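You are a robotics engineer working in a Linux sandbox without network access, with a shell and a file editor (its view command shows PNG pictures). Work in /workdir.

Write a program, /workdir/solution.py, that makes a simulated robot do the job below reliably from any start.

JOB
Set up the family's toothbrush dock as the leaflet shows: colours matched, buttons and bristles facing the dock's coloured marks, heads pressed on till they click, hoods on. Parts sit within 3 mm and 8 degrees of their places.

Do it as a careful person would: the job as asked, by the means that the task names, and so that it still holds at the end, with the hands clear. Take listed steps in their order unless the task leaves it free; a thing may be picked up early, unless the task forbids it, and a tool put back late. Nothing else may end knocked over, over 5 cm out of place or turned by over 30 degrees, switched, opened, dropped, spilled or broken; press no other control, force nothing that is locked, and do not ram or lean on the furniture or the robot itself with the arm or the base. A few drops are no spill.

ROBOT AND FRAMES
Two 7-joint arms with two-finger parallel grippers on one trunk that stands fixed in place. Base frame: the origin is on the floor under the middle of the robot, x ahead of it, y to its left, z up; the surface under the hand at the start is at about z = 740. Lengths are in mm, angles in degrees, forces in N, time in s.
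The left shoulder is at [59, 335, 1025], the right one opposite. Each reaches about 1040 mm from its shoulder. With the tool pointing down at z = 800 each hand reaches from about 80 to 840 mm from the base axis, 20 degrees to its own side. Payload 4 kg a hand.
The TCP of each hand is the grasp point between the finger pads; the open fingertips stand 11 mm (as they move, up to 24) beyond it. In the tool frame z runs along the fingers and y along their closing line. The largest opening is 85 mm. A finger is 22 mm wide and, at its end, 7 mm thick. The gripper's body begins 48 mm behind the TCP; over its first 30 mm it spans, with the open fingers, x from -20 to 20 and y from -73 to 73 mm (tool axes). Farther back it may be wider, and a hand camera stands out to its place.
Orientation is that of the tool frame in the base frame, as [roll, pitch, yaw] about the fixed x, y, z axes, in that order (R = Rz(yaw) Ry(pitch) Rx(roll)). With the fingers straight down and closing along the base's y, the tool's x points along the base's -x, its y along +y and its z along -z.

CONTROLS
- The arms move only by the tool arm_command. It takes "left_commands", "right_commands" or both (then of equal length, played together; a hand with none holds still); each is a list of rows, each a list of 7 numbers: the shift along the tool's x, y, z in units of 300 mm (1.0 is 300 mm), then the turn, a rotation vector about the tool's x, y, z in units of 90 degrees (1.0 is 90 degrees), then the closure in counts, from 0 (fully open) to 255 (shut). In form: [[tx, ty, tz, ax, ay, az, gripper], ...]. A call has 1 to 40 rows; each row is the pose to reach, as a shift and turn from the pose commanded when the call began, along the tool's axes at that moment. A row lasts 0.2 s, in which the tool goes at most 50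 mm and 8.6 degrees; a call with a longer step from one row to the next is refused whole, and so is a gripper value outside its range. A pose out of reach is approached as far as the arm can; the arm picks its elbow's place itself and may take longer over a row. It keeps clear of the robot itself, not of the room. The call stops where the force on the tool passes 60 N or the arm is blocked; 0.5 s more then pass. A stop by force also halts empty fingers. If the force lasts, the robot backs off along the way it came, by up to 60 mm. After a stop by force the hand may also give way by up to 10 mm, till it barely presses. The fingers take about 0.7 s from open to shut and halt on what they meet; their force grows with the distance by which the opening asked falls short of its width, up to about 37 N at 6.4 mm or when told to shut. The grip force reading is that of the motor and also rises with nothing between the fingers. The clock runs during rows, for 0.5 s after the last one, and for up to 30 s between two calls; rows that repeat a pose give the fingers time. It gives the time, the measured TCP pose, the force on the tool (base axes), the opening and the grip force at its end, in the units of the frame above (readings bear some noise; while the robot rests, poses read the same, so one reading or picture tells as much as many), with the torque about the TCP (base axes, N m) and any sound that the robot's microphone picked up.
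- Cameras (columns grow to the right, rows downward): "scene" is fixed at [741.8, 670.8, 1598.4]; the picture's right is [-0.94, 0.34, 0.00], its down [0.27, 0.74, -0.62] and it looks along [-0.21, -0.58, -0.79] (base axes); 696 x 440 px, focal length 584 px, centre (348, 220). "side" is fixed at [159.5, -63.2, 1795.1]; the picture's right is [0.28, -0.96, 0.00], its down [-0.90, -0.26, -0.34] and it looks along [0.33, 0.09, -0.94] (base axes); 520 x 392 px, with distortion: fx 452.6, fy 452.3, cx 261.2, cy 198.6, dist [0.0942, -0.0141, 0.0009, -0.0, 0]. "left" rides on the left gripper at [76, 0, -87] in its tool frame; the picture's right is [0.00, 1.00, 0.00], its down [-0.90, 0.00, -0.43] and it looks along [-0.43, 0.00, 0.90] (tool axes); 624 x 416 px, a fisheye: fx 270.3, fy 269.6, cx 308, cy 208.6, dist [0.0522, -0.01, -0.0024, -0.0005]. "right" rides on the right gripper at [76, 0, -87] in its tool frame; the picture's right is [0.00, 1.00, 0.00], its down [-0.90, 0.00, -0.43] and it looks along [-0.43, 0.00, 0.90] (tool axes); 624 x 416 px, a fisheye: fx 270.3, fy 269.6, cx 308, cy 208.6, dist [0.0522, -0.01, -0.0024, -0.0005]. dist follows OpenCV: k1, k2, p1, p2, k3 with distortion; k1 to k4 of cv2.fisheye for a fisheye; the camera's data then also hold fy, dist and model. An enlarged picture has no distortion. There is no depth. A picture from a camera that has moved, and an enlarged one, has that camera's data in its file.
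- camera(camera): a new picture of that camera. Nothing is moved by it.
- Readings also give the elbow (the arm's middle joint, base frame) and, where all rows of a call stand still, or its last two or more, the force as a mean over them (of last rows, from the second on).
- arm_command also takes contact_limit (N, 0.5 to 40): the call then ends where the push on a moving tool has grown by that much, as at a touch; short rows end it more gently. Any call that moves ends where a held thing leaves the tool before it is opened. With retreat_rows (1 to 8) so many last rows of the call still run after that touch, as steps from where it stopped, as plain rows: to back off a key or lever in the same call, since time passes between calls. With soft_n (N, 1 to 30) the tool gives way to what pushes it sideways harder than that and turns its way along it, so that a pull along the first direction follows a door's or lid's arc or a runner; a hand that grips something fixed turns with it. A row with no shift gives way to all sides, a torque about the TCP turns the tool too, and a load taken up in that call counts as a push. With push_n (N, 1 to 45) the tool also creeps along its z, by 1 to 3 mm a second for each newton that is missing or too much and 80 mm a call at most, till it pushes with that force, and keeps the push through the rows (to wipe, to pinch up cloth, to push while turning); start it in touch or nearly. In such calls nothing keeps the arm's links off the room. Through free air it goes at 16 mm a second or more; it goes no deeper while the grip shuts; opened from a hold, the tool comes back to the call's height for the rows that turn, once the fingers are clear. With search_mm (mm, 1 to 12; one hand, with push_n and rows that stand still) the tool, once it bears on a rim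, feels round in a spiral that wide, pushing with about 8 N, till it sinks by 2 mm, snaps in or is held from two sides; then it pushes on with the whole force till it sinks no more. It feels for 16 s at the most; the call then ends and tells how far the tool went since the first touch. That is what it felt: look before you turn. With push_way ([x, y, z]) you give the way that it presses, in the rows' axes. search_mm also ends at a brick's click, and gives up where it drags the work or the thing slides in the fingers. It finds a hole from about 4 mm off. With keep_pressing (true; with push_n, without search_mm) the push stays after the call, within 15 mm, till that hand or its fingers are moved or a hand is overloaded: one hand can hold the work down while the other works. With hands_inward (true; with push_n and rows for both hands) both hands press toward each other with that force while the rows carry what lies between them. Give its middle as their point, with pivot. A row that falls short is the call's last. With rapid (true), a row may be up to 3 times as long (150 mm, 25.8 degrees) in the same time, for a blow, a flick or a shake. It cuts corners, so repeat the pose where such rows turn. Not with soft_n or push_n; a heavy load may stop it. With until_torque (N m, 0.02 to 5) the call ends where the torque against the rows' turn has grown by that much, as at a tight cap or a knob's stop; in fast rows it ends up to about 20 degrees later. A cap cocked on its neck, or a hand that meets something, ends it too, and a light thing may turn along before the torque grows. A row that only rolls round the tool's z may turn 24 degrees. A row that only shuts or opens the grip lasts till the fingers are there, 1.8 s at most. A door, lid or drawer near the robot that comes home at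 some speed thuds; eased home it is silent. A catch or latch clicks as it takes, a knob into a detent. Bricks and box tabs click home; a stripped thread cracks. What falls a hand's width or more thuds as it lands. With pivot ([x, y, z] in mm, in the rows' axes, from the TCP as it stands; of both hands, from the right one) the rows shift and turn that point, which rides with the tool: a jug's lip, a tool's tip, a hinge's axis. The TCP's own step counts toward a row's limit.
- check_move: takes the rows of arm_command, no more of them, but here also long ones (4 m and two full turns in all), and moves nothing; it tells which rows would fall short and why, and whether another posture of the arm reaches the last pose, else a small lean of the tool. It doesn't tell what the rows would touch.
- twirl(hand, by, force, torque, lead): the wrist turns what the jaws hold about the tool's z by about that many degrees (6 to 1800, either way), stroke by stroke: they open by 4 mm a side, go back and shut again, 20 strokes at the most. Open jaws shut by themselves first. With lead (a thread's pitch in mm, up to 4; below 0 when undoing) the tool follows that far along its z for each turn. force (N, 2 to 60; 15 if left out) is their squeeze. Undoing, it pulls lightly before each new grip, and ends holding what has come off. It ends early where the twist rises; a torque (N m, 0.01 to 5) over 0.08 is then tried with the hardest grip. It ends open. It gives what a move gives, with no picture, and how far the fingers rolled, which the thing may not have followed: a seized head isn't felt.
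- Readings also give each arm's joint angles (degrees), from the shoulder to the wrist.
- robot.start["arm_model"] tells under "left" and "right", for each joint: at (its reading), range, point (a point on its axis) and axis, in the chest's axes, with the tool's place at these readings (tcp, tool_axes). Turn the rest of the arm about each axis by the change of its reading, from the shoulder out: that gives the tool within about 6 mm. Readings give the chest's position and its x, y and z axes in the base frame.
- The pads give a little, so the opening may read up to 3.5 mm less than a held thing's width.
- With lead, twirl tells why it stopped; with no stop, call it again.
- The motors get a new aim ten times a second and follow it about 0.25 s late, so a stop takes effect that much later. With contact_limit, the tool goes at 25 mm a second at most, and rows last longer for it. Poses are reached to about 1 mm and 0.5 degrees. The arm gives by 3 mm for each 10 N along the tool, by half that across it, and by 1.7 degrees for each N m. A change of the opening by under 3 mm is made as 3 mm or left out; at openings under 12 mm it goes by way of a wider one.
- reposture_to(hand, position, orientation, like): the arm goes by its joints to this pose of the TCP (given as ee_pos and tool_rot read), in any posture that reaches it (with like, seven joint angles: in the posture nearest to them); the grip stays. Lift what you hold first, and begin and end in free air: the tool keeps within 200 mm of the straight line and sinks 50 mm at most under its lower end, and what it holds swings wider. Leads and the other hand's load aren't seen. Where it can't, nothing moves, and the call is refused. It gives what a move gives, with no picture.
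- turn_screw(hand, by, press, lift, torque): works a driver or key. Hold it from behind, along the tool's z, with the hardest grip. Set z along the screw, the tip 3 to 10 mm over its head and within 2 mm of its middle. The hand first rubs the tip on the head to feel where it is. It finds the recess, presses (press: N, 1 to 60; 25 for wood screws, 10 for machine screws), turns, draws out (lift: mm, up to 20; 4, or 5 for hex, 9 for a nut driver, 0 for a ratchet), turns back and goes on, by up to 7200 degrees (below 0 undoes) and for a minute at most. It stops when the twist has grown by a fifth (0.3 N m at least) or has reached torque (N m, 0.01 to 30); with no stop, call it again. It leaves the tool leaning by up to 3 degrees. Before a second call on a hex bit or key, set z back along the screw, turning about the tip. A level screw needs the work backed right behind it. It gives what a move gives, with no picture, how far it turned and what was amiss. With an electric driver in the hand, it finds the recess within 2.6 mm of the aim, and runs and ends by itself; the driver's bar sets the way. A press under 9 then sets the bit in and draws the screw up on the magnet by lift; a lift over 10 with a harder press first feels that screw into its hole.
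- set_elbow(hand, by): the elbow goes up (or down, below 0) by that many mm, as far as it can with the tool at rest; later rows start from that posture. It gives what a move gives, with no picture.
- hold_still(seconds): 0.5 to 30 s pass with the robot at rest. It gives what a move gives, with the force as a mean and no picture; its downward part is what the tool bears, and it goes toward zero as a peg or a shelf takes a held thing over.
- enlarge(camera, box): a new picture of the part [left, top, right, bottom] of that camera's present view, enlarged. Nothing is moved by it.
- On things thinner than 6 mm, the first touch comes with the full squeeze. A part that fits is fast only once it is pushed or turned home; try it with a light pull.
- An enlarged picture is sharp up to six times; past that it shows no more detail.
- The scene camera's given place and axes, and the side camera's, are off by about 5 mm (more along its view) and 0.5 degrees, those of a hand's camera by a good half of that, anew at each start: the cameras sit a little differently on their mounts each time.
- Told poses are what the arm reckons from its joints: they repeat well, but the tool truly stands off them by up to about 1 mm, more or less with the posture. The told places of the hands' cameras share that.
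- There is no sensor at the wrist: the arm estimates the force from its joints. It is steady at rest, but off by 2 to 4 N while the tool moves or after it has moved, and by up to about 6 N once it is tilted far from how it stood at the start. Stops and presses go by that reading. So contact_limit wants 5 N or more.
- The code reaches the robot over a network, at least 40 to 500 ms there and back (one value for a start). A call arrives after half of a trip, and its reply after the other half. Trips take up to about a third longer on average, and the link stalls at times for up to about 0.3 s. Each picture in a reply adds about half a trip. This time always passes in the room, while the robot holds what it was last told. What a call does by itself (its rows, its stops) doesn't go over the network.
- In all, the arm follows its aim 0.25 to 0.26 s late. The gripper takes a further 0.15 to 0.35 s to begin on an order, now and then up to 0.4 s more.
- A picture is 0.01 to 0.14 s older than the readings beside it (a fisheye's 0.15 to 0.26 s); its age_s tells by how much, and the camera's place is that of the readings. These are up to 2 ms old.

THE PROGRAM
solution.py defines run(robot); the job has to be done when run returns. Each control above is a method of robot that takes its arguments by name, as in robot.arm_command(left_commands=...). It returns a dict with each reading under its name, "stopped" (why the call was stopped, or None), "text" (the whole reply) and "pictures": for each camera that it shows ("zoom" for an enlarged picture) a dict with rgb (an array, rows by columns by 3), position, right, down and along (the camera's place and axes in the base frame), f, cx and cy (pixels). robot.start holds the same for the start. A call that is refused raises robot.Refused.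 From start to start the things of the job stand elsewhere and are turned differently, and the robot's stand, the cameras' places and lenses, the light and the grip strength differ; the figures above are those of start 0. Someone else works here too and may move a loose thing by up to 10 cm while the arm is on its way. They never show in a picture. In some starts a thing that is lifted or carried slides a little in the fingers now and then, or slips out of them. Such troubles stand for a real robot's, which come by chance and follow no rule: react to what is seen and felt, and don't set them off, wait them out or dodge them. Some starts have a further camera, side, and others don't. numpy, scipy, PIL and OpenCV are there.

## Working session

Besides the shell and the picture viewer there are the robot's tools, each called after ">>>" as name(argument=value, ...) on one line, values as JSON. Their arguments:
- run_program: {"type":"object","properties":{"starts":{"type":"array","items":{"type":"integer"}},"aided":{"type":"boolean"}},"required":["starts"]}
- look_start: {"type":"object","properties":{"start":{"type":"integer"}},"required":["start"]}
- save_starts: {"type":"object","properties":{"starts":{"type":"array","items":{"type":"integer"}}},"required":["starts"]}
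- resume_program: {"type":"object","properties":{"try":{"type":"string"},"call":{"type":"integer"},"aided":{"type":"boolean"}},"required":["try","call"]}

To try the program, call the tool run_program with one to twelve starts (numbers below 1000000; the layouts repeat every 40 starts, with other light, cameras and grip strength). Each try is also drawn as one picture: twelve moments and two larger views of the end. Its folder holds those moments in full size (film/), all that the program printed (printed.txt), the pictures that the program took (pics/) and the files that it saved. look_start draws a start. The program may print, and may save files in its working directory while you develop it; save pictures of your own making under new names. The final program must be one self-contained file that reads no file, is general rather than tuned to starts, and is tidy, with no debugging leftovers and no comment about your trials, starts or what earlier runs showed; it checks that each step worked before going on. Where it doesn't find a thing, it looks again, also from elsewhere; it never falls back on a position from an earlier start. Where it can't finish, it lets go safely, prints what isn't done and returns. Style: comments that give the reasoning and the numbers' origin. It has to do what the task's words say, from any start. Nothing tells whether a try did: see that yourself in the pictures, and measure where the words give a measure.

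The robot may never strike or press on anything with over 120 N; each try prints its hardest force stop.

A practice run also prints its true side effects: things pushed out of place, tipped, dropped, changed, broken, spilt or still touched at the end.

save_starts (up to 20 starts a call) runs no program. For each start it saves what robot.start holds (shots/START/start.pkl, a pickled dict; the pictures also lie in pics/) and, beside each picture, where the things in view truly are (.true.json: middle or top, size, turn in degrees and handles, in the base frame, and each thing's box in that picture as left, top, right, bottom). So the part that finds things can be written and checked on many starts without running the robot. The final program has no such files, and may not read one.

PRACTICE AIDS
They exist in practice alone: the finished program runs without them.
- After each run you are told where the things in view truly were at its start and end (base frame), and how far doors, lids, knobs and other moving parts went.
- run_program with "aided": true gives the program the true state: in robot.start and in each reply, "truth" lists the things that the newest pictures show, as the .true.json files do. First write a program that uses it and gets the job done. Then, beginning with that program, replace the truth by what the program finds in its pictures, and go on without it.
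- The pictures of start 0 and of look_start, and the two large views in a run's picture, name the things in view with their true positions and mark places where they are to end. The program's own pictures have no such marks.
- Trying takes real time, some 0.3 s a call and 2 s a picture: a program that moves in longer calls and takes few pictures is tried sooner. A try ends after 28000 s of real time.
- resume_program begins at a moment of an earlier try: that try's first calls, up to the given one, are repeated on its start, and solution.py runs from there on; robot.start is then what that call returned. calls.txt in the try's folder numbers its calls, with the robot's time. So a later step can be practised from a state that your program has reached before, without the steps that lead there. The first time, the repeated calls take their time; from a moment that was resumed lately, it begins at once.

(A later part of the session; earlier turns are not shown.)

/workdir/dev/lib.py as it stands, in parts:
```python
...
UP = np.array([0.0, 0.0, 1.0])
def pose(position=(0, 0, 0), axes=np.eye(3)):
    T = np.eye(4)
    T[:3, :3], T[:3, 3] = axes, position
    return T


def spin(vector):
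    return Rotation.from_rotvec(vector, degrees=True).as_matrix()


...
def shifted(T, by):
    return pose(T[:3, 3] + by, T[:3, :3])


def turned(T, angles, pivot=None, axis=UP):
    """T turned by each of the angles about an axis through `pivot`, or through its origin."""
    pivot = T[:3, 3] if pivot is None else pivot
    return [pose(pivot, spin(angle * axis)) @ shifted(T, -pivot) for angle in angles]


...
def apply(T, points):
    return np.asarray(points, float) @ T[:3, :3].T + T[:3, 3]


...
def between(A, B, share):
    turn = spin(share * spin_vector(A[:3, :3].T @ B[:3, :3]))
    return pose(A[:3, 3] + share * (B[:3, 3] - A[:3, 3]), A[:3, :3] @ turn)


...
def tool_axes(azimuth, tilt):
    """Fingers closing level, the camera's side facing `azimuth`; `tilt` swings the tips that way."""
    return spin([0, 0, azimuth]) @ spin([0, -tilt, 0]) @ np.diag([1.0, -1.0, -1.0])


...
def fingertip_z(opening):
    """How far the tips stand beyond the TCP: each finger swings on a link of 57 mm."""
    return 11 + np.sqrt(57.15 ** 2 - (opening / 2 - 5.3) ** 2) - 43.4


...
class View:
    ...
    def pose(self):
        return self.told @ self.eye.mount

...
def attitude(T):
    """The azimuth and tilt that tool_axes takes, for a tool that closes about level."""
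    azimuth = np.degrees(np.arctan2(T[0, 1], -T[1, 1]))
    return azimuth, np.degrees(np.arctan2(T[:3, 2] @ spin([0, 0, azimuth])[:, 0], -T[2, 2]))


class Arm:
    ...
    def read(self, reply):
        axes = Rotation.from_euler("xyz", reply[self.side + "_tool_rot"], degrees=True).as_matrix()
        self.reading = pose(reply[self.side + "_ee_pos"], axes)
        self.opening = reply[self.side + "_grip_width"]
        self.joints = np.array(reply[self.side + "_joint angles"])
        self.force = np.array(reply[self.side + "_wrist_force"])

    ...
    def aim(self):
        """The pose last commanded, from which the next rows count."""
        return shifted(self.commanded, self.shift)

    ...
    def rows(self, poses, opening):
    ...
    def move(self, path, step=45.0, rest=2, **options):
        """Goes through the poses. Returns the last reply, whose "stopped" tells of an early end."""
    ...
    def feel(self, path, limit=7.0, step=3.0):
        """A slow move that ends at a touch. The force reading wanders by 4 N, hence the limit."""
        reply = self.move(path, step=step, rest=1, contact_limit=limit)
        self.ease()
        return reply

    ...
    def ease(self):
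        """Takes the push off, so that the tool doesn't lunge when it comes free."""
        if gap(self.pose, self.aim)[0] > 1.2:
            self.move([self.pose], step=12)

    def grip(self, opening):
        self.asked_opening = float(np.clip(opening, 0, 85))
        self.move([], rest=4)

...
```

```bash
cd /workdir && cat dev/probe1.py; cat dev/hook40.py; cat build.py; for r in 047 048 049 050 051; do echo == $r; cat runs/${r}_start687/printed.txt | head -60; done; sed -n 1,133p dev/src/10_shapes.py
```

```text
def run(robot):
    s = dict(robot.start); s["pictures"] = {"left": robot.camera(camera="left")["pictures"]["left"]}
    class R:
        start = s; Refused = robot.Refused
        def __getattr__(self, n): return getattr(robot, n)
    a = Arm(R(), "left"); a.asked_opening = 3
    def show(r): print(a.pose[:3, 3].round(1), np.round(attitude(a.pose), 1), 'lag', (a.pose - a.aim)[:3, 3].round(1), 'F', a.force, r["left_moment"], r["stopped"], r.get("heard"))
    # straighten about the grip
    pivot = apply(a.pose, (-5, 0, 18)); T = turned(a.pose, [3.0], pivot, spin([0, 0, -14.8])[:, 1])[0]
    show(a.move([T], step=3)); start = a.pose
    for i in range(14):
        drift = a.pose[:3, 3] - start[:3, 3]
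        T = pose(a.aim[:3, 3] - drift * (1, 1, 0) - 3 * UP, start[:3, :3] @ a.pose[:3, :3].T @ a.aim[:3, :3])
        r = robot.arm_command(**a.rows([T, T], 3)); a.read(r); a.commanded = shifted(T, -a.shift); show(r)
        if r["stopped"] or r.get("heard") or a.force[2] > 45: break
    a.ease(); a.grip(22); a.move([shifted(a.aim, 50 * UP)]); a.asked_opening = 0
    a.move([pose((800, 230, 1030), tool_axes(-8, 38)), pose((820, 230, 775), tool_axes(-8, 38))])
    show(a.feel([shifted(a.aim, -20 * UP)]))
    for n, rows in (15, 5), (25, 5), (35, 8), (45, 8), (45, 8), (1, 8):
        way = (a.reading[:3, :3].T @ -UP).tolist()
        r = robot.arm_command(left_commands=[[0, 0, 0, 0, 0, 0, 255]] * rows, push_n=n, push_way=way); a.read(r); print(n, end=' '); show(r)
def _HOOK(job):
    for _ in range(80):
        try:
            if not job.advance(): break
        except Setback as e:
            print(e)
            if "won't go on" in str(e): break
    job.withdraw(); job.report()
"""build.py [debug files...] [stateNNNN.pkl to resume from]"""
import sys,glob
src=''.join(open(f).read() for f in sorted(glob.glob('/workdir/dev/src/*.py')))
extra=''.join('\n\n'+(f'_RESUME = {open(f,"rb").read()!r}\n' if f.endswith('.pkl') else open(f).read()) for f in sys.argv[1:])
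open('/workdir/solution.py','w').write(src.rstrip('\n')+'\n'+extra)
open('/workdir/dev/lib.py','w').write(src)
== 047
{'t': 881.6, 'stopped': None, 'heard': None, 'left_ee_pos': [822.4, 64.8, 981.9], 'left_tool_rot': [179.7, -41.0, -14.6], 'left_wrist_force': [-2.1, -0.6, 23.0], 'left_moment': [0.06, -0.02, 0.25], 'left_grip_width': 12.0}
teal toothbrush handle [832.0, 63.0, 834.0] -105.0 1
teal collar ring [833.0, 63.0, 893.0] -167.0 1
toothbrush head [657.0, -310.0, 793.0] -94.0 0
toothbrush head [653.0, -360.0, 793.0] -94.0 0
== 048
{'t': 883.6, 'stopped': 'stopped in row 3 (left hand): the arm was blocked; the commanded pose is now the measured one', 'heard': None, 'left_ee_pos': [823.2, 64.3, 982.0], 'left_tool_rot': [179.9, -41.1, -14.8], 'left_wrist_force': [-1.2, -1.0, 1.5], 'left_moment': [0.08, 0.1, 0.21], 'left_grip_width': 12.0}
t: 883.6
left_ee_pos: [823.2, 64.3, 982.0]
left_tool_rot: [179.9, -41.1, -14.8]
left_wrist_force: [-1.2, -1.0, 1.5]
left_moment: [0.08, 0.1, 0.21]
left_grip_width: 12.0
left_grip_force: 27.8
left_joint angles: [9.5, 49.3, -25.2, 60.7, 39.3, 35.5, -29.5]
left_elbow: [374.0, 282.8, 1301.1]
right_ee_pos: [399.0, -479.8, 1029.3]
right_tool_rot: [-179.8, -0.1, 0.3]
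right_wrist_force: [-0.3, -0.9, -1.6]
right_moment: [-0.05, 0.33, -0.06]
right_grip_width: 22.0
right_grip_force: 0.1
right_joint angles:
== 049
[823.1  64.4 981.9] [-14.8  41.3] lag [-0.3  0.   2.9] F [-1.7 -0.9  5. ] [0.17, 0.2, 0.19] None None
[823.7  64.2 981.9] [-14.9  41.4] lag [-0.  -0.2  5.9] F [-2.4 -0.6  7.1] [0.22, 0.21, 0.21] None None
[823.7  64.1 981.9] [-14.8  41.6] lag [ 0.3 -0.5  8.9] F [-2.4 -0.5  9.4] [0.23, 0.18, 0.23] None None
[823.5  64.6 981.8] [-14.8  41.9] lag [ 0.4 -0.3 11.8] F [-2.2 -0.8 12. ] [0.2, 0.17, 0.15] None None
[823.9  64.2 981.8] [-14.8  42.2] lag [ 0.9 -0.5 14.8] F [-2.8 -0.1 14.8] [0.15, 0.24, 0.14] None None
[823.8  64.1 981.7] [-14.8  42.5] lag [ 1.3 -0.8 17.7] F [-2.8  0.  17.4] [0.11, 0.18, 0.16] None None
[823.9  64.4 981.6] [-14.8  42.7] lag [ 1.8 -0.8 20.6] F [-3.5 -0.1 20.1] [0.13, 0.17, 0.18] None None
[823.9  64.2 981.5] [-14.8  43. ] lag [ 2.3 -1.  23.5] F [-3.3  0.2 22.1] [0.1, 0.06, 0.2] None None
[824.   64.2 981.5] [-14.8  43.2] lag [ 2.9 -1.2 26.5] F [-3.4  0.  23.7] [0.09, 0.07, 0.21] None None
[823.9  63.8 981.1] [-14.8  43.4] lag [ 3.4 -1.8 29.1] F [-3.2 -0.1 25.9] [0.15, 0.06, 0.22] None None
[823.4  64.3 976.3] [-14.8  43.3] lag [ 3.4 -1.9 27.3] F [-2.4 -1.3 25.2] [0.24, 0.0, 0.39] None snap
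[('teal toothbrush handle', [832.0, 63.0, 834.0], -105.0, 1), ('teal collar ring', [833.0, 62.0, 893.0], -167.0, 1), ('toothbrush head', [657.0, -310.0, 793.0], -94.0, 0), ('toothbrush head', [653.0, -360.0, 793.0], -94.0, 0)]
== 050
886.2 [823.6  64.1 981.9] [-14.9  41.7] F [-3.1 -0.1 11.5] [0.22, 0.2, 0.23] None None ["left joints allow a turn about the tool's z of: [220.0, -200.0]", 'stops so far: 1']
887.6 [823.7  64.  981.9] [-14.9  41.7] F [-3.  -0.2 11.3] [0.22, 0.18, 0.23] None None ['stops so far: 1']
889.5 [824.5  63.5 981.6] [-14.8  42.5] F [-3.1 -0.3 18.7] [0.2, 0.11, 0.26] None None ["left joints allow a turn about the tool's z of: [220.0, -200.0]", 'stops so far: 1']
891.0 [824.6  63.5 981.6] [-14.8  42.6] F [-3.1 -0.3 18.7] [0.18, 0.07, 0.25] None None ['stops so far: 1']
892.9 [826.1  63.2 976.3] [-14.8  43.3] F [-2.3 -0.3 24.1] [0.16, -0.04, 0.35] None snap ["left joints allow a turn about the tool's z of: [220.0, -200.0]", 'heard: snap', 'stops so far: 1']
894.5 [826.1  63.  976.3] [-14.8  43.3] F [-2.2 -0.4 23.9] [0.14, -0.02, 0.33] None None ['stops so far: 1']
897.5 [828.9  61.6 955.9] [-14.9  44.6] F [-0.7 -1.   1.5] [-0.03, 0.1, 0.31] stopped in row 8 (left hand): the arm was blocked; the commanded pose is now the measured one None ["left joints allow a turn about the tool's z of: [220.0, -210.0]", 'stops so far: 2', 'stopped in row 8 (left hand): the arm was blocked; the commanded pose is now the measured one']
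898.9 [828.8  61.4 955.9] [-14.9  44.8] F [-0.7 -0.9  0.5] [-0.05, 0.07, 0.33] None None ['stops so far: 2']
[('teal toothbrush handle', [833.0, 62.0, 834.0], -105.0, 2), ('teal collar ring', [836.0, 61.0, 894.0], -167.0, 2), ('toothbrush head', [657.0, -310.0, 793.0], -94.0, 0), ('toothbrush head', [653.0, -360.0, 793.0], -94.0, 0)]
== 051
[824.   64.1 982.5] [-14.9  38.5] lag [-0.2 -0.   0.1] F [-1.4 -1.1  2.7] [0.1, -0.13, 0.2] None None
[824.2  64.  982.5] [-14.8  38.6] lag [ 0.  -0.1  3.1] F [-1.7 -1.   5.4] [0.1, -0.12, 0.21] None None
[824.7  63.9 982.4] [-14.8  38.8] lag [ 0.7 -0.3  6. ] F [-1.8 -0.9  7.9] [0.1, -0.11, 0.2] None None
[824.7  63.9 982.4] [-14.8  38.6] lag [ 1.4 -0.5  9. ] F [-1.8 -0.8  9.9] [0.06, -0.2, 0.22] None None
[823.7  64.  982.3] [-15.2  38.8] lag [ 1.1 -0.6 11.9] F [-2.  -1.4 13.6] [0.17, -0.16, 0.21] None None
[824.6  63.9 982.2] [-14.6  38.6] lag [ 1.7 -0.8 14.8] F [-2.4 -1.  14.8] [0.14, -0.21, 0.26] None None
[824.9  64.7 982.2] [-15.1  38.7] lag [ 2.6 -0.2 17.8] F [-1.8 -1.5 17.4] [0.14, -0.07, 0.36] None None
[823.6  63.2 982.1] [-14.5  38.9] lag [ 2.2 -1.1 20.7] F [-1.8 -0.1 19.8] [0.02, -0.13, 0.25] None None
[824.8  63.5 982. ] [-15.   38.8] lag [ 3.  -1.7 23.6] F [-2.9 -0.8 22.6] [0.1, -0.09, 0.42] None None
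[823.6  64.3 977.3] [-15.   38.3] lag [ 2.6 -1.5 21.9] F [-1.9 -1.1 20.7] [0.15, -0.06, 0.32] None snap
[820.3 229.7 766.4] [-8.1 38.1] lag [0. 0. 0.] F [-1.9 -1.3  1.8] [-0.01, 0.07, 0.25] stopped in row 6 (left hand): the force on the tool changed by as much as was asked; the commanded pose now lies on the row's line, as far along as the tool got None
15 [820.9 229.8 766.2] [-8.  38.7] lag [ 0.6  0.1 -0.2] F [-8.4  0.7 15.2] [0.08, 0.13, 0.23] None None
25 [821.1 229.8 766.1] [-8.1 39.1] lag [ 0.8  0.1 -0.3] F [-13.    0.9  24.1] [0.08, 0.2, 0.25] None None
35 [820.9 229.8 766. ] [-8.  39.5] lag [ 0.6  0.1 -0.4] F [-19.8   2.4  35.9] [0.12, 0.25, 0.24] None None
45 [821.  229.8 766. ] [-8.  39.9] lag [ 0.7  0.1 -0.4] F [-26.3   4.1  46.5] [0.15, 0.37, 0.22] None None
45 [821.3 229.7 766. ] [-8.  39.9] lag [ 1.   0.  -0.4] F [-26.3   4.1  46.5] [0.12, 0.37, 0.23] None None
1 [821.4 229.7 766.3] [-8.1 38.2] lag [ 1.1  0.  -0.1] F [ 0.5 -1.1  2.7] [0.02, -0.02, 0.18] None None
# ---------------------------------------------------------------------------------------------
# Shapes. A shape is a list of convex pieces. Its origin is the middle of its foot, z is up and
# its front (marks, button, bristles) faces -y. Sizes are measured from enlarged pictures.
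# ---------------------------------------------------------------------------------------------


class Piece:
    """A convex solid or, with `facing`, a flat mark that shows from that side only."""

    def __init__(self, corners, paint, facing=None):
        self.corners, self.paint, self.facing = np.asarray(corners, float), paint, facing
        if facing is None:
            self.planes = np.unique(ConvexHull(self.corners).equations.round(5), axis=0)

    def surface(self, spacing):
        """Points all over it, at most `spacing` apart."""
        points = []
        for corners in self.corners[ConvexHull(self.corners).simplices]:
            n = int(np.linalg.norm(corners - np.roll(corners, 1, axis=0), axis=1).max() / spacing) + 1
            mix = np.array([(i, j, n - i - j) for i in range(n + 1) for j in range(n + 1 - i)]) / n
            points.append(mix @ corners)
        return np.vstack(points)

    def skin(self):
        """Enough points to draw it by. A fisheye bends long edges, so their ends alone won't do."""
        return self.surface(25) if np.ptp(self.corners, axis=0).max() > 90 else self.corners

    def entry(self, eye, points, grow):
        """Share of the way from `eye` to each point at which that ray enters; inf if it misses."""
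        room = grow - self.planes[:, 3] - self.planes[:, :3] @ eye
        rate = (points - eye) @ self.planes[:, :3].T
        share = room / np.where(np.abs(rate) < 1e-9, 1e-9, rate)
        enter = np.where(rate < 0, share, -np.inf).max(axis=1)
        leave = np.where(rate < 0, np.inf, share).min(axis=1)
        return np.where((enter < leave) & (leave > 0), enter, np.inf)


def circle(radius, centre=(0, 0, 0), corners=32):
    a = np.linspace(0, 2 * np.pi, corners, endpoint=False)
    return np.stack([radius * np.cos(a), radius * np.sin(a), 0 * a], axis=1) + centre


def lathe(paint, *profile):
    """A turned piece from (radius, height) pairs."""
    return Piece(np.vstack([circle(r, (0, 0, z)) for r, z in profile]), paint)


def block(paint, low, high, rounding=0.0):
    low, high = np.add(low, rounding), np.subtract(high, rounding)
    ways = np.array([w for w in itertools.product((0, 1), repeat=3) if any(w)], float)
    corners = [np.where(np.array(side) > 0, high, low) + rounding * unit(ways) * side
               for side in itertools.product((-1, 1), repeat=3)]
    return Piece(np.unique(np.vstack(corners), axis=0), paint)


def disc(paint, radius, centre, facing=UP):
    rim = circle(radius) if facing[2] else circle(radius)[:, [0, 2, 1]]
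    return Piece(rim + centre, paint, np.array(facing, float))


def moved(shape, T):
    return [Piece(apply(T, p.corners), p.paint, None if p.facing is None else T[:3, :3] @ p.facing)
            for p in shape]


def solids(shape):
    return [p for p in shape if p.facing is None]


TABLE_Z = 740.0
COLOURS = ("teal", "pink", "yellow", "red")
SOCKETS_X = (-135.0, -75.0, -15.0, 45.0)
WELL_X = 118.0
GAPS_X = (-105.0, -45.0, 15.0, 74.5)  # midway between the things that stand in the dock
PEGS_X = (-75.0, -25.0, 25.0, 75.0)
FRONT = (0, -1, 0)

DOCK = ([block("white", (-165, -40, 0), (165, 40, 34), 3), disc(None, 26.2, (WELL_X, 0, 32))]
        + [disc(None, 14.2, (x, 0, 32)) for x in SOCKETS_X]
        + [disc(None, 5.5, (x, -28, 34)) for x in SOCKETS_X])
RACK = [block("wood", (-100, -23, 0), (100, 23, 16), 1.5)]
# The leaflet is a board that leans back over its base plate; its origin is under the front edge.
LEAFLET = [Piece([(x, y, z) for x in (-216, 216)
                  for y, z in ((0, 0), (205, 0), (150, 268), (165, 262))], "white")]
BEAKER = [lathe("beaker", (22.5, 0), (24, 2), (28.15, 79.3), (27.65, 80)), disc(None, 25, (0, 0, 80))]
HEAD = [lathe("white", (7, 0), (7, 14), (3.5, 35.7)), lathe("white", (3.5, 35.7), (3.1, 52)),
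        block("white", (-6, -2.2, 50), (6, 2.9, 74), 2.1),
        block("white", (-4.6, -12.3, 52), (4.6, -1, 71.7), 0.8)]
HEAD += [Piece([(x + side, y, 71.8) for side in (-0.45, 0.45) for y in (-12, -2.6)], "dark", UP)
         for x in (-1.72, 1.72)]  # the gaps between the tufts
HOOD = [block("purple", (-8.75, -10.25, 0), (8.75, 10.25, 28), 2),
        Piece([(x, y, 0) for x in (-7.25, 7.25) for y in (-8.25, 8.25)], None, -UP)]
PANEL = [Piece([(x, -12.85, z) for x in (-4.5, 4.5) for z in (70, 110)], "white", np.array(FRONT)),
         disc("dark", 3.6, (0, -14, 100.6), FRONT)]
# Creases in a handle's top. Seen from the hand that holds it, they tell which way it leans.
CREASES = [disc(None, r, (0, 0, z)) for r, z in ((8.8, 139.8), (4.8, 147.8), (1.1, 168.8))]


def handle_shape(colour):
    return [lathe(colour, (12, 0), (13.55, 2), (13.55, 100), (12.8, 124.5)),
            lathe("white", (12.8, 124.5), (11.8, 134.8), (8.8, 139.8)),
            lathe("white", (4.8, 139.8), (4.8, 147.8), (3.8, 148.8)),
            lathe("steel", (2, 148.8), (2, 166.7), (1, 168.8))]


def ring_shape(colour):
    return [lathe(colour, (8.4, 0), (8.65, 0.3), (8.65, 7.5), (8.15, 8)), disc(None, 5.2, (0, 0, 7.3))]


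def fingertip_z(opening):
    """How far the tips stand beyond the TCP: each finger swings on a link of 57 mm."""
    return 11 + np.sqrt(57.15 ** 2 - (opening / 2 - 5.3) ** 2) - 43.4


def finger_shape(opening):
    """Both fingers with their linkages, in the tool frame."""
    tip, inner = fingertip_z(opening), opening / 2
    pad = [(11, inner, tip), (11, inner + 7, tip), (11, inner, tip - 38), (11, inner + 7, tip - 38)]
    back = [(7.5, inner + 7, tip - 2), (7.5, inner + 13, tip - 14), (7.5, inner + 7, tip - 38),
            (7.5, inner + 14, tip - 38)]
    link = [(13.5, inner, tip - 38), (13.5, inner + 17, tip - 36), (20, 6, -58), (20, 52 + inner / 2, -52),
            (20, 6, -80), (20, 52 + inner / 2, -80)]
    return [Piece([(sx * x, side * y, z) for x, y, z in corners for sx in (-1, 1)], "black")
            for corners in (pad, back, link) for side in (-1, 1)]


# Palm, cable box, camera, camera bracket and wrist, in the tool frame.
HAND_BODY = [block("black", (-20, -30, -80), (20, 30, -48)), lathe("black", (39, -72), (46, -150)),
             block("black", (-54, -27, -112), (-28, 27, -62)), block("black", (40, -24, -128), (102, 24, -74)),
             block("white", (30, -50, -178), (82, 50, -112)), lathe("white", (48, -150), (50, -350))]
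```

```bash
cd /workdir && cat > dev/probe2.py <<'EOF'
def run(robot):
    s = dict(robot.start); s["pictures"] = {"left": robot.camera(camera="left")["pictures"]["left"]}
    class R:
        start = s; Refused = robot.Refused
        def __getattr__(self, n): return getattr(robot, n)
    a = Arm(R(), "left"); a.asked_opening = 3
    def show(r, tag=''): print(tag, r['t'], a.pose[:3, 3].round(1), np.round(attitude(a.pose), 1), 'lag', (a.pose - a.aim)[:3, 3].round(1), 'F', a.force, (r["stopped"] or '')[:60], r.get("heard"))
    pivot = apply(a.pose, (-5, 0, 18)); T = turned(a.pose, [3.0], pivot, spin([0, 0, -14.8])[:, 1])[0]
    show(a.move([T], step=3))
    def load(n, step):
        start = a.pose
        for i in range(n):
            drift = a.pose[:3, 3] - start[:3, 3]
            T = pose(a.aim[:3, 3] - drift * (1, 1, 0) - step * UP, start[:3, :3] @ a.pose[:3, :3].T @ a.aim[:3, :3])
            r = robot.arm_command(**a.rows([T, T], a.asked_opening)); a.read(r); a.commanded = shifted(T, -a.shift)
            if r["stopped"]: a.commanded = a.reading
            if r["stopped"] or r.get("heard"): break
        show(r, 'loaded')
    load(14, 3)
    a.ease(); a.grip(22); a.move([shifted(a.aim, 50 * UP)]); a.asked_opening = 0
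    r = robot.camera(camera="left")
    top = [np.array(t.get('middle', t.get('top'))) for t in r['truth'] if t['name'] == 'toothbrush head']
    print(top)
    top = np.array([832.5, 62.5, 972.0])
    axes = tool_axes(-14.8, 38)
    T = pose(top - axes @ (-11, 0, fingertip_z(0)), axes)
    a.move([shifted(T, 30 * UP)], rest=5)
    show(a.feel([shifted(T, -4 * UP)]), 'touch')
    robot.enlarge(camera="left", box=[208, 150, 408, 350])
    home = a.pose
    def again():
        a.move([shifted(home, 3 * UP)], step=12); a.feel([shifted(home, -4 * UP)]); load(6, 4)
    for extra, hold in (10, 1), (10, 3), (20, 1), (20, 2), (20, 4):
        again()
        base = a.aim; push = pose(a.pose[:3, 3] + (base - a.pose)[:3, 3] * (24 + extra) / 24, between(a.pose, base, (24 + extra) / 24)[:3, :3])
        r = robot.arm_command(**a.rows([push] * hold + [base], 0)); a.read(r)
        if r["stopped"]: a.commanded = a.reading
        show(r, f'shove {extra} {hold}')
    again()
    for n in 28, 32, 36:
        way = (a.reading[:3, :3].T @ -UP).tolist()
        r = robot.arm_command(left_commands=[[0, 0, 0, 0, 0, 0, 255]] * 6, push_n=n, push_way=way); a.read(r); show(r, f'push {n}')
        if r['stopped']: break
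    a.commanded = a.reading
    robot.enlarge(camera="left", box=[208, 150, 408, 350])
EOF
python3 build.py dev/probe2.py; ls runs | tail -3
```

```text
049_start687
050_start687
051_start687
```

>>> resume_program(try="045_start687", call=416, aided=true)

```text
start 687: the program ran to its end; ended at 994 s after 74 calls; force stops 0; side effects: dock head2 is still touched; picture: runs/052_start687/film.png
truly, at the start (base frame, mm): toothbrush dock middle [794.0, -66.0, 757.0], turned -106.0 degrees; rinsing beaker middle [655.0, -57.0, 780.0], turned -161.0 degrees; teal toothbrush handle middle [817.0, 194.0, 825.0], turned -40.0 degrees; teal collar ring middle [598.0, 52.0, 744.0], turned 134.0 degrees; bristle hood middle [780.0, -270.0, 754.0], turned -146.0 degrees; pink toothbrush handle middle [606.0, 315.0, 825.0], turned -127.0 degrees; pink collar ring middle [692.0, 269.0, 744.0], turned 133.0 degrees; bristle hood middle [680.0, 114.0, 754.0], turned -156.0 degrees; yellow toothbrush handle middle [674.0, 164.0, 825.0], turned -70.0 degrees; yellow collar ring middle [729.0, 340.0, 744.0], turned 65.0 degrees; bristle hood middle [589.0, -376.0, 754.0], turned -70.0 degrees; red toothbrush handle middle [516.0, 136.0, 825.0], turned -87.0 degrees; red collar ring middle [574.0, -198.0, 744.0], turned 26.0 degrees; bristle hood middle [567.0, 156.0, 754.0], turned 152.0 degrees; toothbrush head middle [657.0, -310.0, 793.0], turned -94.0 degrees; toothbrush head middle [653.0, -360.0, 793.0], turned -94.0 degrees
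truly, at the end (base frame, mm): toothbrush dock middle [794.0, -66.0, 757.0], turned -106.0 degrees; rinsing beaker middle [761.0, -179.0, 802.0], turned -162.0 degrees; teal toothbrush handle middle [825.0, 65.0, 834.0], turned -101.0 degrees; teal collar ring middle [820.0, 65.0, 894.0], turned -164.0 degrees; bristle hood middle [780.0, -270.0, 754.0], turned -146.0 degrees; pink toothbrush handle middle [814.0, 7.0, 833.0], turned -105.0 degrees; pink collar ring middle [815.0, 7.0, 893.0], turned 57.0 degrees; bristle hood middle [680.0, 114.0, 754.0], turned -156.0 degrees; yellow toothbrush handle middle [798.0, -52.0, 833.0], turned -106.0 degrees; yellow collar ring middle [798.0, -51.0, 893.0], turned -12.0 degrees; bristle hood middle [589.0, -376.0, 754.0], turned -70.0 degrees; red toothbrush handle middle [782.0, -109.0, 833.0], turned -105.0 degrees; red collar ring middle [782.0, -109.0, 893.0], turned 85.0 degrees; bristle hood middle [567.0, 156.0, 754.0], turned 152.0 degrees; toothbrush head middle [657.0, -310.0, 793.0], turned -94.0 degrees; toothbrush head middle [653.0, -360.0, 793.0], turned -94.0 degrees
 885.8 [823.9  64.1 982.5] [-14.8  38.3] lag [-0.2 -0.   0.1] F [-1.2 -1.3  2.5]  None
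loaded 897.8 [824.4  63.8 977.3] [-15.2  38.1] lag [ 3.  -1.7 21.9] F [-1.8 -0.6 21.1]  snap
[array(None, dtype=object), array(None, dtype=object)]
touch 909.6 [827.   63.9 993.2] [-14.7  38.2] lag [ 0.4 -0.1 -0.6] F [ 0.4 -0.8  0.6]  None
loaded 921.7 [827.3  64.2 968.7] [-14.6  38.3] lag [ 0.7 -0.3  3.6] F [ 1.4 -0.7  5.1]  None
shove 10 1 923.0 [827.   64.4 968.3] [-15.1  37.9] lag [ 0.4 -0.1  3.2] F [ 1.4 -1.5  6.6]  None
loaded 934.7 [826.8  63.2 969.2] [-14.9  38.2] lag [0.  0.4 3.9] F [ 1.5 -0.9  5.4]  None
shove 10 3 936.5 [827.1  63.4 968.3] [-14.8  38.2] lag [0.3 0.6 3. ] F [ 1.  -1.3  5. ]  None
loaded 948.2 [827.6  64.9 969.2] [-14.8  38.3] lag [0.8 0.  4.1] F [ 0.1 -0.3  5.4]  None
shove 20 1 949.5 [827.6  65.4 968.2] [-14.3  37.9] lag [0.8 0.5 3.1] F [ 0.5 -0.9  4.7]  None
loaded 961.2 [827.3  63.4 969. ] [-14.4  38.2] lag [ 0.4 -0.1  3.6] F [ 0.7 -2.5  4.9]  None
shove 20 2 962.8 [827.1  63.3 968.1] [-14.5  38.2] lag [ 0.2 -0.2  2.7] F [ 0.3 -2.6  4.7]  None
loaded 974.5 [826.5  63.9 969.2] [-14.5  38.3] lag [ 0.8 -0.2  4. ] F [ 1.8 -1.5  4.7]  None
shove 20 4 976.5 [826.7  63.5 968.1] [-14.9  38.4] lag [ 1.  -0.6  2.9] F [ 0.8 -1.1  5.2]  None
loaded 988.1 [827.4  64.1 968.7] [-14.4  38.1] lag [ 0.9 -0.3  3.5] F [ 0.2 -1.4  4.4]  None
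push 28 990.2 [829.2  61.8 968.3] [-14.4  39.3] lag [ 2.7 -2.6  3.1] F [-1.8 -1.8 25.5]  None
push 32 992.8 [831.1  61.2 968.8] [-14.5  39.6] lag [ 4.6 -3.2  3.6] F [-0.8 -1.   4.6] stopped in row 6 (left hand): the arm was blocked; the comma None
```

```bash
cd /workdir && python3 - <<'EOF'
s=open('dev/probe2.py').read()
a=s.index("    a.ease(); a.grip(22)")
s=s[:a]+'''    a.ease(); a.grip(22); a.move([shifted(a.aim, 50 * UP)]); a.asked_opening = 0
    # the beaker's rim is as far out, but lower; the table at the same reach without friction isn't to be had
    top = np.array([829.0, 63.5, 972.0])
    axes = tool_axes(-14.8, 38)
    T = pose(top - axes @ (-11, 0, fingertip_z(0)), axes)
    a.move([shifted(T, 30 * UP)], rest=5)
    show(a.feel([shifted(T, -8 * UP)]), 'touch')
    robot.enlarge(camera="left", box=[208, 150, 408, 350])
    robot.enlarge(camera="scene", box=[200, 50, 400, 250])
    home = a.pose
    def again():
        a.move([shifted(home, 3 * UP)], step=12); a.feel([shifted(home, -4 * UP)]); load(6, 4)
    for extra, hold in (10, 1), (10, 3), (20, 1), (20, 2), (20, 4):
        again()
        base = a.aim; push = pose(a.pose[:3, 3] + (base - a.pose)[:3, 3] * (24 + extra) / 24, between(a.pose, base, (24 + extra) / 24)[:3, :3])
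        r = robot.arm_command(**a.rows([push] * hold + [base], 0)); a.read(r)
        if r["stopped"]: a.commanded = a.reading
        show(r, f'shove {extra} {hold}')
    robot.enlarge(camera="left", box=[208, 150, 408, 350])
    a.ease()
    a.move([shifted(home, 30 * UP)], step=12)
'''
open('dev/probe3.py','w').write(s)
EOF
python3 build.py dev/probe3.py
```

```text
(no output)
```

>>> resume_program(try="045_start687", call=416)

```text
start 687: the program ran to its end; ended at 989 s after 71 calls; force stops 0; side effects: none; picture: runs/053_start687/film.png
truly, at the start (base frame, mm): toothbrush dock middle [794.0, -66.0, 757.0], turned -106.0 degrees; rinsing beaker middle [655.0, -57.0, 780.0], turned -161.0 degrees; teal toothbrush handle middle [817.0, 194.0, 825.0], turned -40.0 degrees; teal collar ring middle [598.0, 52.0, 744.0], turned 134.0 degrees; bristle hood middle [780.0, -270.0, 754.0], turned -146.0 degrees; pink toothbrush handle middle [606.0, 315.0, 825.0], turned -127.0 degrees; pink collar ring middle [692.0, 269.0, 744.0], turned 133.0 degrees; bristle hood middle [680.0, 114.0, 754.0], turned -156.0 degrees; yellow toothbrush handle middle [674.0, 164.0, 825.0], turned -70.0 degrees; yellow collar ring middle [729.0, 340.0, 744.0], turned 65.0 degrees; bristle hood middle [589.0, -376.0, 754.0], turned -70.0 degrees; red toothbrush handle middle [516.0, 136.0, 825.0], turned -87.0 degrees; red collar ring middle [574.0, -198.0, 744.0], turned 26.0 degrees; bristle hood middle [567.0, 156.0, 754.0], turned 152.0 degrees; toothbrush head middle [657.0, -310.0, 793.0], turned -94.0 degrees; toothbrush head middle [653.0, -360.0, 793.0], turned -94.0 degrees
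truly, at the end (base frame, mm): toothbrush dock middle [794.0, -66.0, 757.0], turned -106.0 degrees; rinsing beaker middle [761.0, -179.0, 802.0], turned -162.0 degrees; teal toothbrush handle middle [831.0, 64.0, 833.0], turned -106.0 degrees; bristle hood middle [780.0, -270.0, 754.0], turned -146.0 degrees; pink toothbrush handle middle [815.0, 6.0, 833.0], turned -105.0 degrees; pink collar ring middle [815.0, 6.0, 893.0], turned 57.0 degrees; bristle hood middle [680.0, 114.0, 754.0], turned -156.0 degrees; yellow toothbrush handle middle [798.0, -52.0, 834.0], turned -106.0 degrees; yellow collar ring middle [798.0, -51.0, 893.0], turned -12.0 degrees; bristle hood middle [589.0, -376.0, 754.0], turned -70.0 degrees; red toothbrush handle middle [782.0, -109.0, 834.0], turned -105.0 degrees; red collar ring middle [782.0, -109.0, 893.0], turned 85.0 degrees; bristle hood middle [567.0, 156.0, 754.0], turned 152.0 degrees; toothbrush head middle [657.0, -310.0, 793.0], turned -94.0 degrees; toothbrush head middle [653.0, -360.0, 793.0], turned -94.0 degrees; toothbrush head middle [829.0, 65.0, 935.0], turned -106.0 degrees
 885.8 [823.9  64.1 982.5] [-14.8  38.3] lag [-0.2 -0.   0.1] F [-1.2 -1.3  2.4]  None
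loaded 897.8 [823.7  63.9 977.3] [-15.1  38.1] lag [ 2.9 -1.4 21.9] F [-1.8 -0.8 20.9]  snap
touch 909.3 [823.7  64.1 998.5] [-14.6  38.5] lag [0. 0. 0.] F [-1.3 -1.2  1.2] stopped in row 14 (left hand): the force on the tool changed None
loaded 923.2 [824.9  64.2 997.9] [-14.5  39.1] lag [ 2.6 -1.6 23.8] F [-1.9 -1.6 20.2]  None
shove 10 1 924.6 [825.   64.4 997.8] [-14.5  39.1] lag [ 2.7 -1.4 23.7] F [-1.4 -1.3 20.1]  None
loaded 937.9 [825.9  64.6 997.7] [-14.8  39.1] lag [ 2.9 -1.6 23.5] F [-2.6 -1.2 20. ]  None
shove 10 3 939.7 [825.3  64.5 997.7] [-14.8  39.1] lag [ 2.3 -1.7 23.5] F [-1.  -1.5 18.8]  None
loaded 953.1 [824.1  63.6 997.7] [-14.4  38.9] lag [ 2.7 -1.4 23.6] F [-0.7 -0.4 19.4]  None
shove 20 1 954.4 [823.5  63.4 997.7] [-14.8  39. ] lag [ 2.1 -1.6 23.6] F [-1.2 -0.9 19.6]  None
loaded 967.6 [824.3  63.7 997.6] [-15.   38.6] lag [ 2.4 -1.6 23.6] F [-0.9 -1.2 20.2]  None
shove 20 2 969.1 [824.1  63.6 997.5] [-15.1  38.6] lag [ 2.2 -1.7 23.5] F [-1.7 -1.3 19.9]  None
loaded 982.4 [823.5  64.2 997.7] [-14.7  39.4] lag [ 2.2 -1.8 23.5] F [-1.1 -1.7 20.6]  None
shove 20 4 984.3 [824.   64.1 997.6] [-15.1  39.3] lag [ 2.7 -1.9 23.4] F [-0.9 -1.3 19.7]  None
```

```bash
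cd /workdir && python3 - <<'EOF'
s=open('dev/probe3.py').read()
a=s.index("    for extra, hold in")
s=s[:a]+'''    for extra, hold, back in (20, 1, 0), (30, 1, 0), (30, 2, 1), (30, 5, 1), (30, 7, 1), (49, 4, 1):
        again()
        base = a.aim; push = pose(a.pose[:3, 3] + (base - a.pose)[:3, 3] * (24 + extra) / 24, between(a.pose, base, (24 + extra) / 24)[:3, :3])
        try:
            r = robot.arm_command(**a.rows([push] * hold + [base] * back, 0)); a.read(r)
        except robot.Refused as e:
            print(e); continue
        if not back: a.commanded = shifted(push, -a.shift)
        if r["stopped"]: a.commanded = a.reading
        show(r, f'shove {extra} {hold} {back}')
    robot.enlarge(camera="left", box=[208, 150, 408, 350])
    a.ease()
    a.move([shifted(home, 30 * UP)], step=12)
'''
open('dev/probe4.py','w').write(s)
EOF
python3 build.py dev/probe4.py
```

```text
(no output)
```

>>> resume_program(try="045_start687", call=416)

```text
start 687: the program ran to its end; ended at 1005 s after 81 calls; force stops 0; side effects: none; picture: runs/054_start687/film.png
truly, at the start (base frame, mm): toothbrush dock middle [794.0, -66.0, 757.0], turned -106.0 degrees; rinsing beaker middle [655.0, -57.0, 780.0], turned -161.0 degrees; teal toothbrush handle middle [817.0, 194.0, 825.0], turned -40.0 degrees; teal collar ring middle [598.0, 52.0, 744.0], turned 134.0 degrees; bristle hood middle [780.0, -270.0, 754.0], turned -146.0 degrees; pink toothbrush handle middle [606.0, 315.0, 825.0], turned -127.0 degrees; pink collar ring middle [692.0, 269.0, 744.0], turned 133.0 degrees; bristle hood middle [680.0, 114.0, 754.0], turned -156.0 degrees; yellow toothbrush handle middle [674.0, 164.0, 825.0], turned -70.0 degrees; yellow collar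 ring middle [729.0, 340.0, 744.0], turned 65.0 degrees; bristle hood middle [589.0, -376.0, 754.0], turned -70.0 degrees; red toothbrush handle middle [516.0, 136.0, 825.0], turned -87.0 degrees; red collar ring middle [574.0, -198.0, 744.0], turned 26.0 degrees; bristle hood middle [567.0, 156.0, 754.0], turned 152.0 degrees; toothbrush head middle [657.0, -310.0, 793.0], turned -94.0 degrees; toothbrush head middle [653.0, -360.0, 793.0], turned -94.0 degrees
truly, at the end (base frame, mm): toothbrush dock middle [794.0, -66.0, 757.0], turned -106.0 degrees; rinsing beaker middle [761.0, -179.0, 802.0], turned -162.0 degrees; teal toothbrush handle middle [831.0, 64.0, 833.0], turned -105.0 degrees; bristle hood middle [780.0, -270.0, 754.0], turned -146.0 degrees; pink toothbrush handle middle [815.0, 6.0, 833.0], turned -105.0 degrees; pink collar ring middle [815.0, 6.0, 893.0], turned 57.0 degrees; bristle hood middle [680.0, 114.0, 754.0], turned -156.0 degrees; yellow toothbrush handle middle [798.0, -52.0, 834.0], turned -106.0 degrees; yellow collar ring middle [798.0, -51.0, 893.0], turned -12.0 degrees; bristle hood middle [589.0, -376.0, 754.0], turned -70.0 degrees; red toothbrush handle middle [782.0, -109.0, 834.0], turned -105.0 degrees; red collar ring middle [782.0, -109.0, 893.0], turned 85.0 degrees; bristle hood middle [567.0, 156.0, 754.0], turned 152.0 degrees; toothbrush head middle [657.0, -310.0, 793.0], turned -94.0 degrees; toothbrush head middle [653.0, -360.0, 793.0], turned -94.0 degrees; toothbrush head middle [829.0, 65.0, 935.0], turned -104.0 degrees
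 885.8 [824.   64.1 982.5] [-14.9  38.5] lag [-0.2 -0.   0.1] F [-1.4 -1.1  2.7]  None
loaded 897.8 [824.   64.2 977.4] [-15.   38.4] lag [ 2.6 -1.1 22. ] F [-1.1 -1.2 20.3]  snap
touch 909.4 [822.9  63.5 998.5] [-15.   38.8] lag [0. 0. 0.] F [-1.1 -1.2  1. ] stopped in row 14 (left hand): the force on the tool changed None
loaded 923.2 [823.1  63.4 997.6] [-14.7  38.9] lag [ 2.4 -1.2 23.4] F [-1.2 -1.8 22. ]  None
shove 20 1 0 924.9 [824.5  62.8 998.2] [-15.2  39.1] lag [0. 0. 0.] F [-1.2 -1.3  2.8] stopped in row 1 (left hand): the arm was blocked; the comma None
loaded 937.8 [823.8  63.2 997.7] [-15.1  39.4] lag [ 2.5 -1.8 23.6] F [-1.2 -1.1 21.3]  None
shove 30 1 0 939.5 [825.7  63.1 998. ] [-14.6  39.4] lag [0. 0. 0.] F [-1.6 -1.   2.9] stopped in row 1 (left hand): the arm was blocked; the comma None
loaded 952.0 [824.   62.8 997.5] [-15.3  39.3] lag [ 2.8 -1.4 23.3] F [-2.1 -0.7 17.8]  None
shove 30 2 1 953.7 [823.8  62.5 997.5] [-15.   39.3] lag [ 2.6 -1.7 23.3] F [-1.3 -0.7 19.1]  None
loaded 966.8 [822.8  63.  997.7] [-15.1  39.6] lag [ 2.6 -1.3 23.7] F [-0.9 -1.3 19.3]  None
shove 30 5 1 969.0 [823.3  62.2 997.4] [-14.6  39.5] lag [ 3.1 -2.1 23.4] F [-2.  -1.6 19.3]  None
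loaded 982.4 [824.4  62.3 997.4] [-14.9  39.6] lag [ 3.2 -1.6 23.4] F [-1.3 -1.5 20.5]  None
shove 30 7 1 984.9 [824.2  62.3 997.4] [-14.8  39.1] lag [ 3.  -1.6 23.4] F [-1.6 -2.2 19.6]  None
loaded 998.1 [825.1  63.4 997.7] [-15.2  39.4] lag [ 2.7 -1.7 23.6] F [-1.5 -2.8 20. ]  None
shove 49 4 1 1000.1 [825.3  63.7 997.6] [-15.2  39.2] lag [ 2.9 -1.4 23.5] F [-1.6 -1.6 19.6]  None
```

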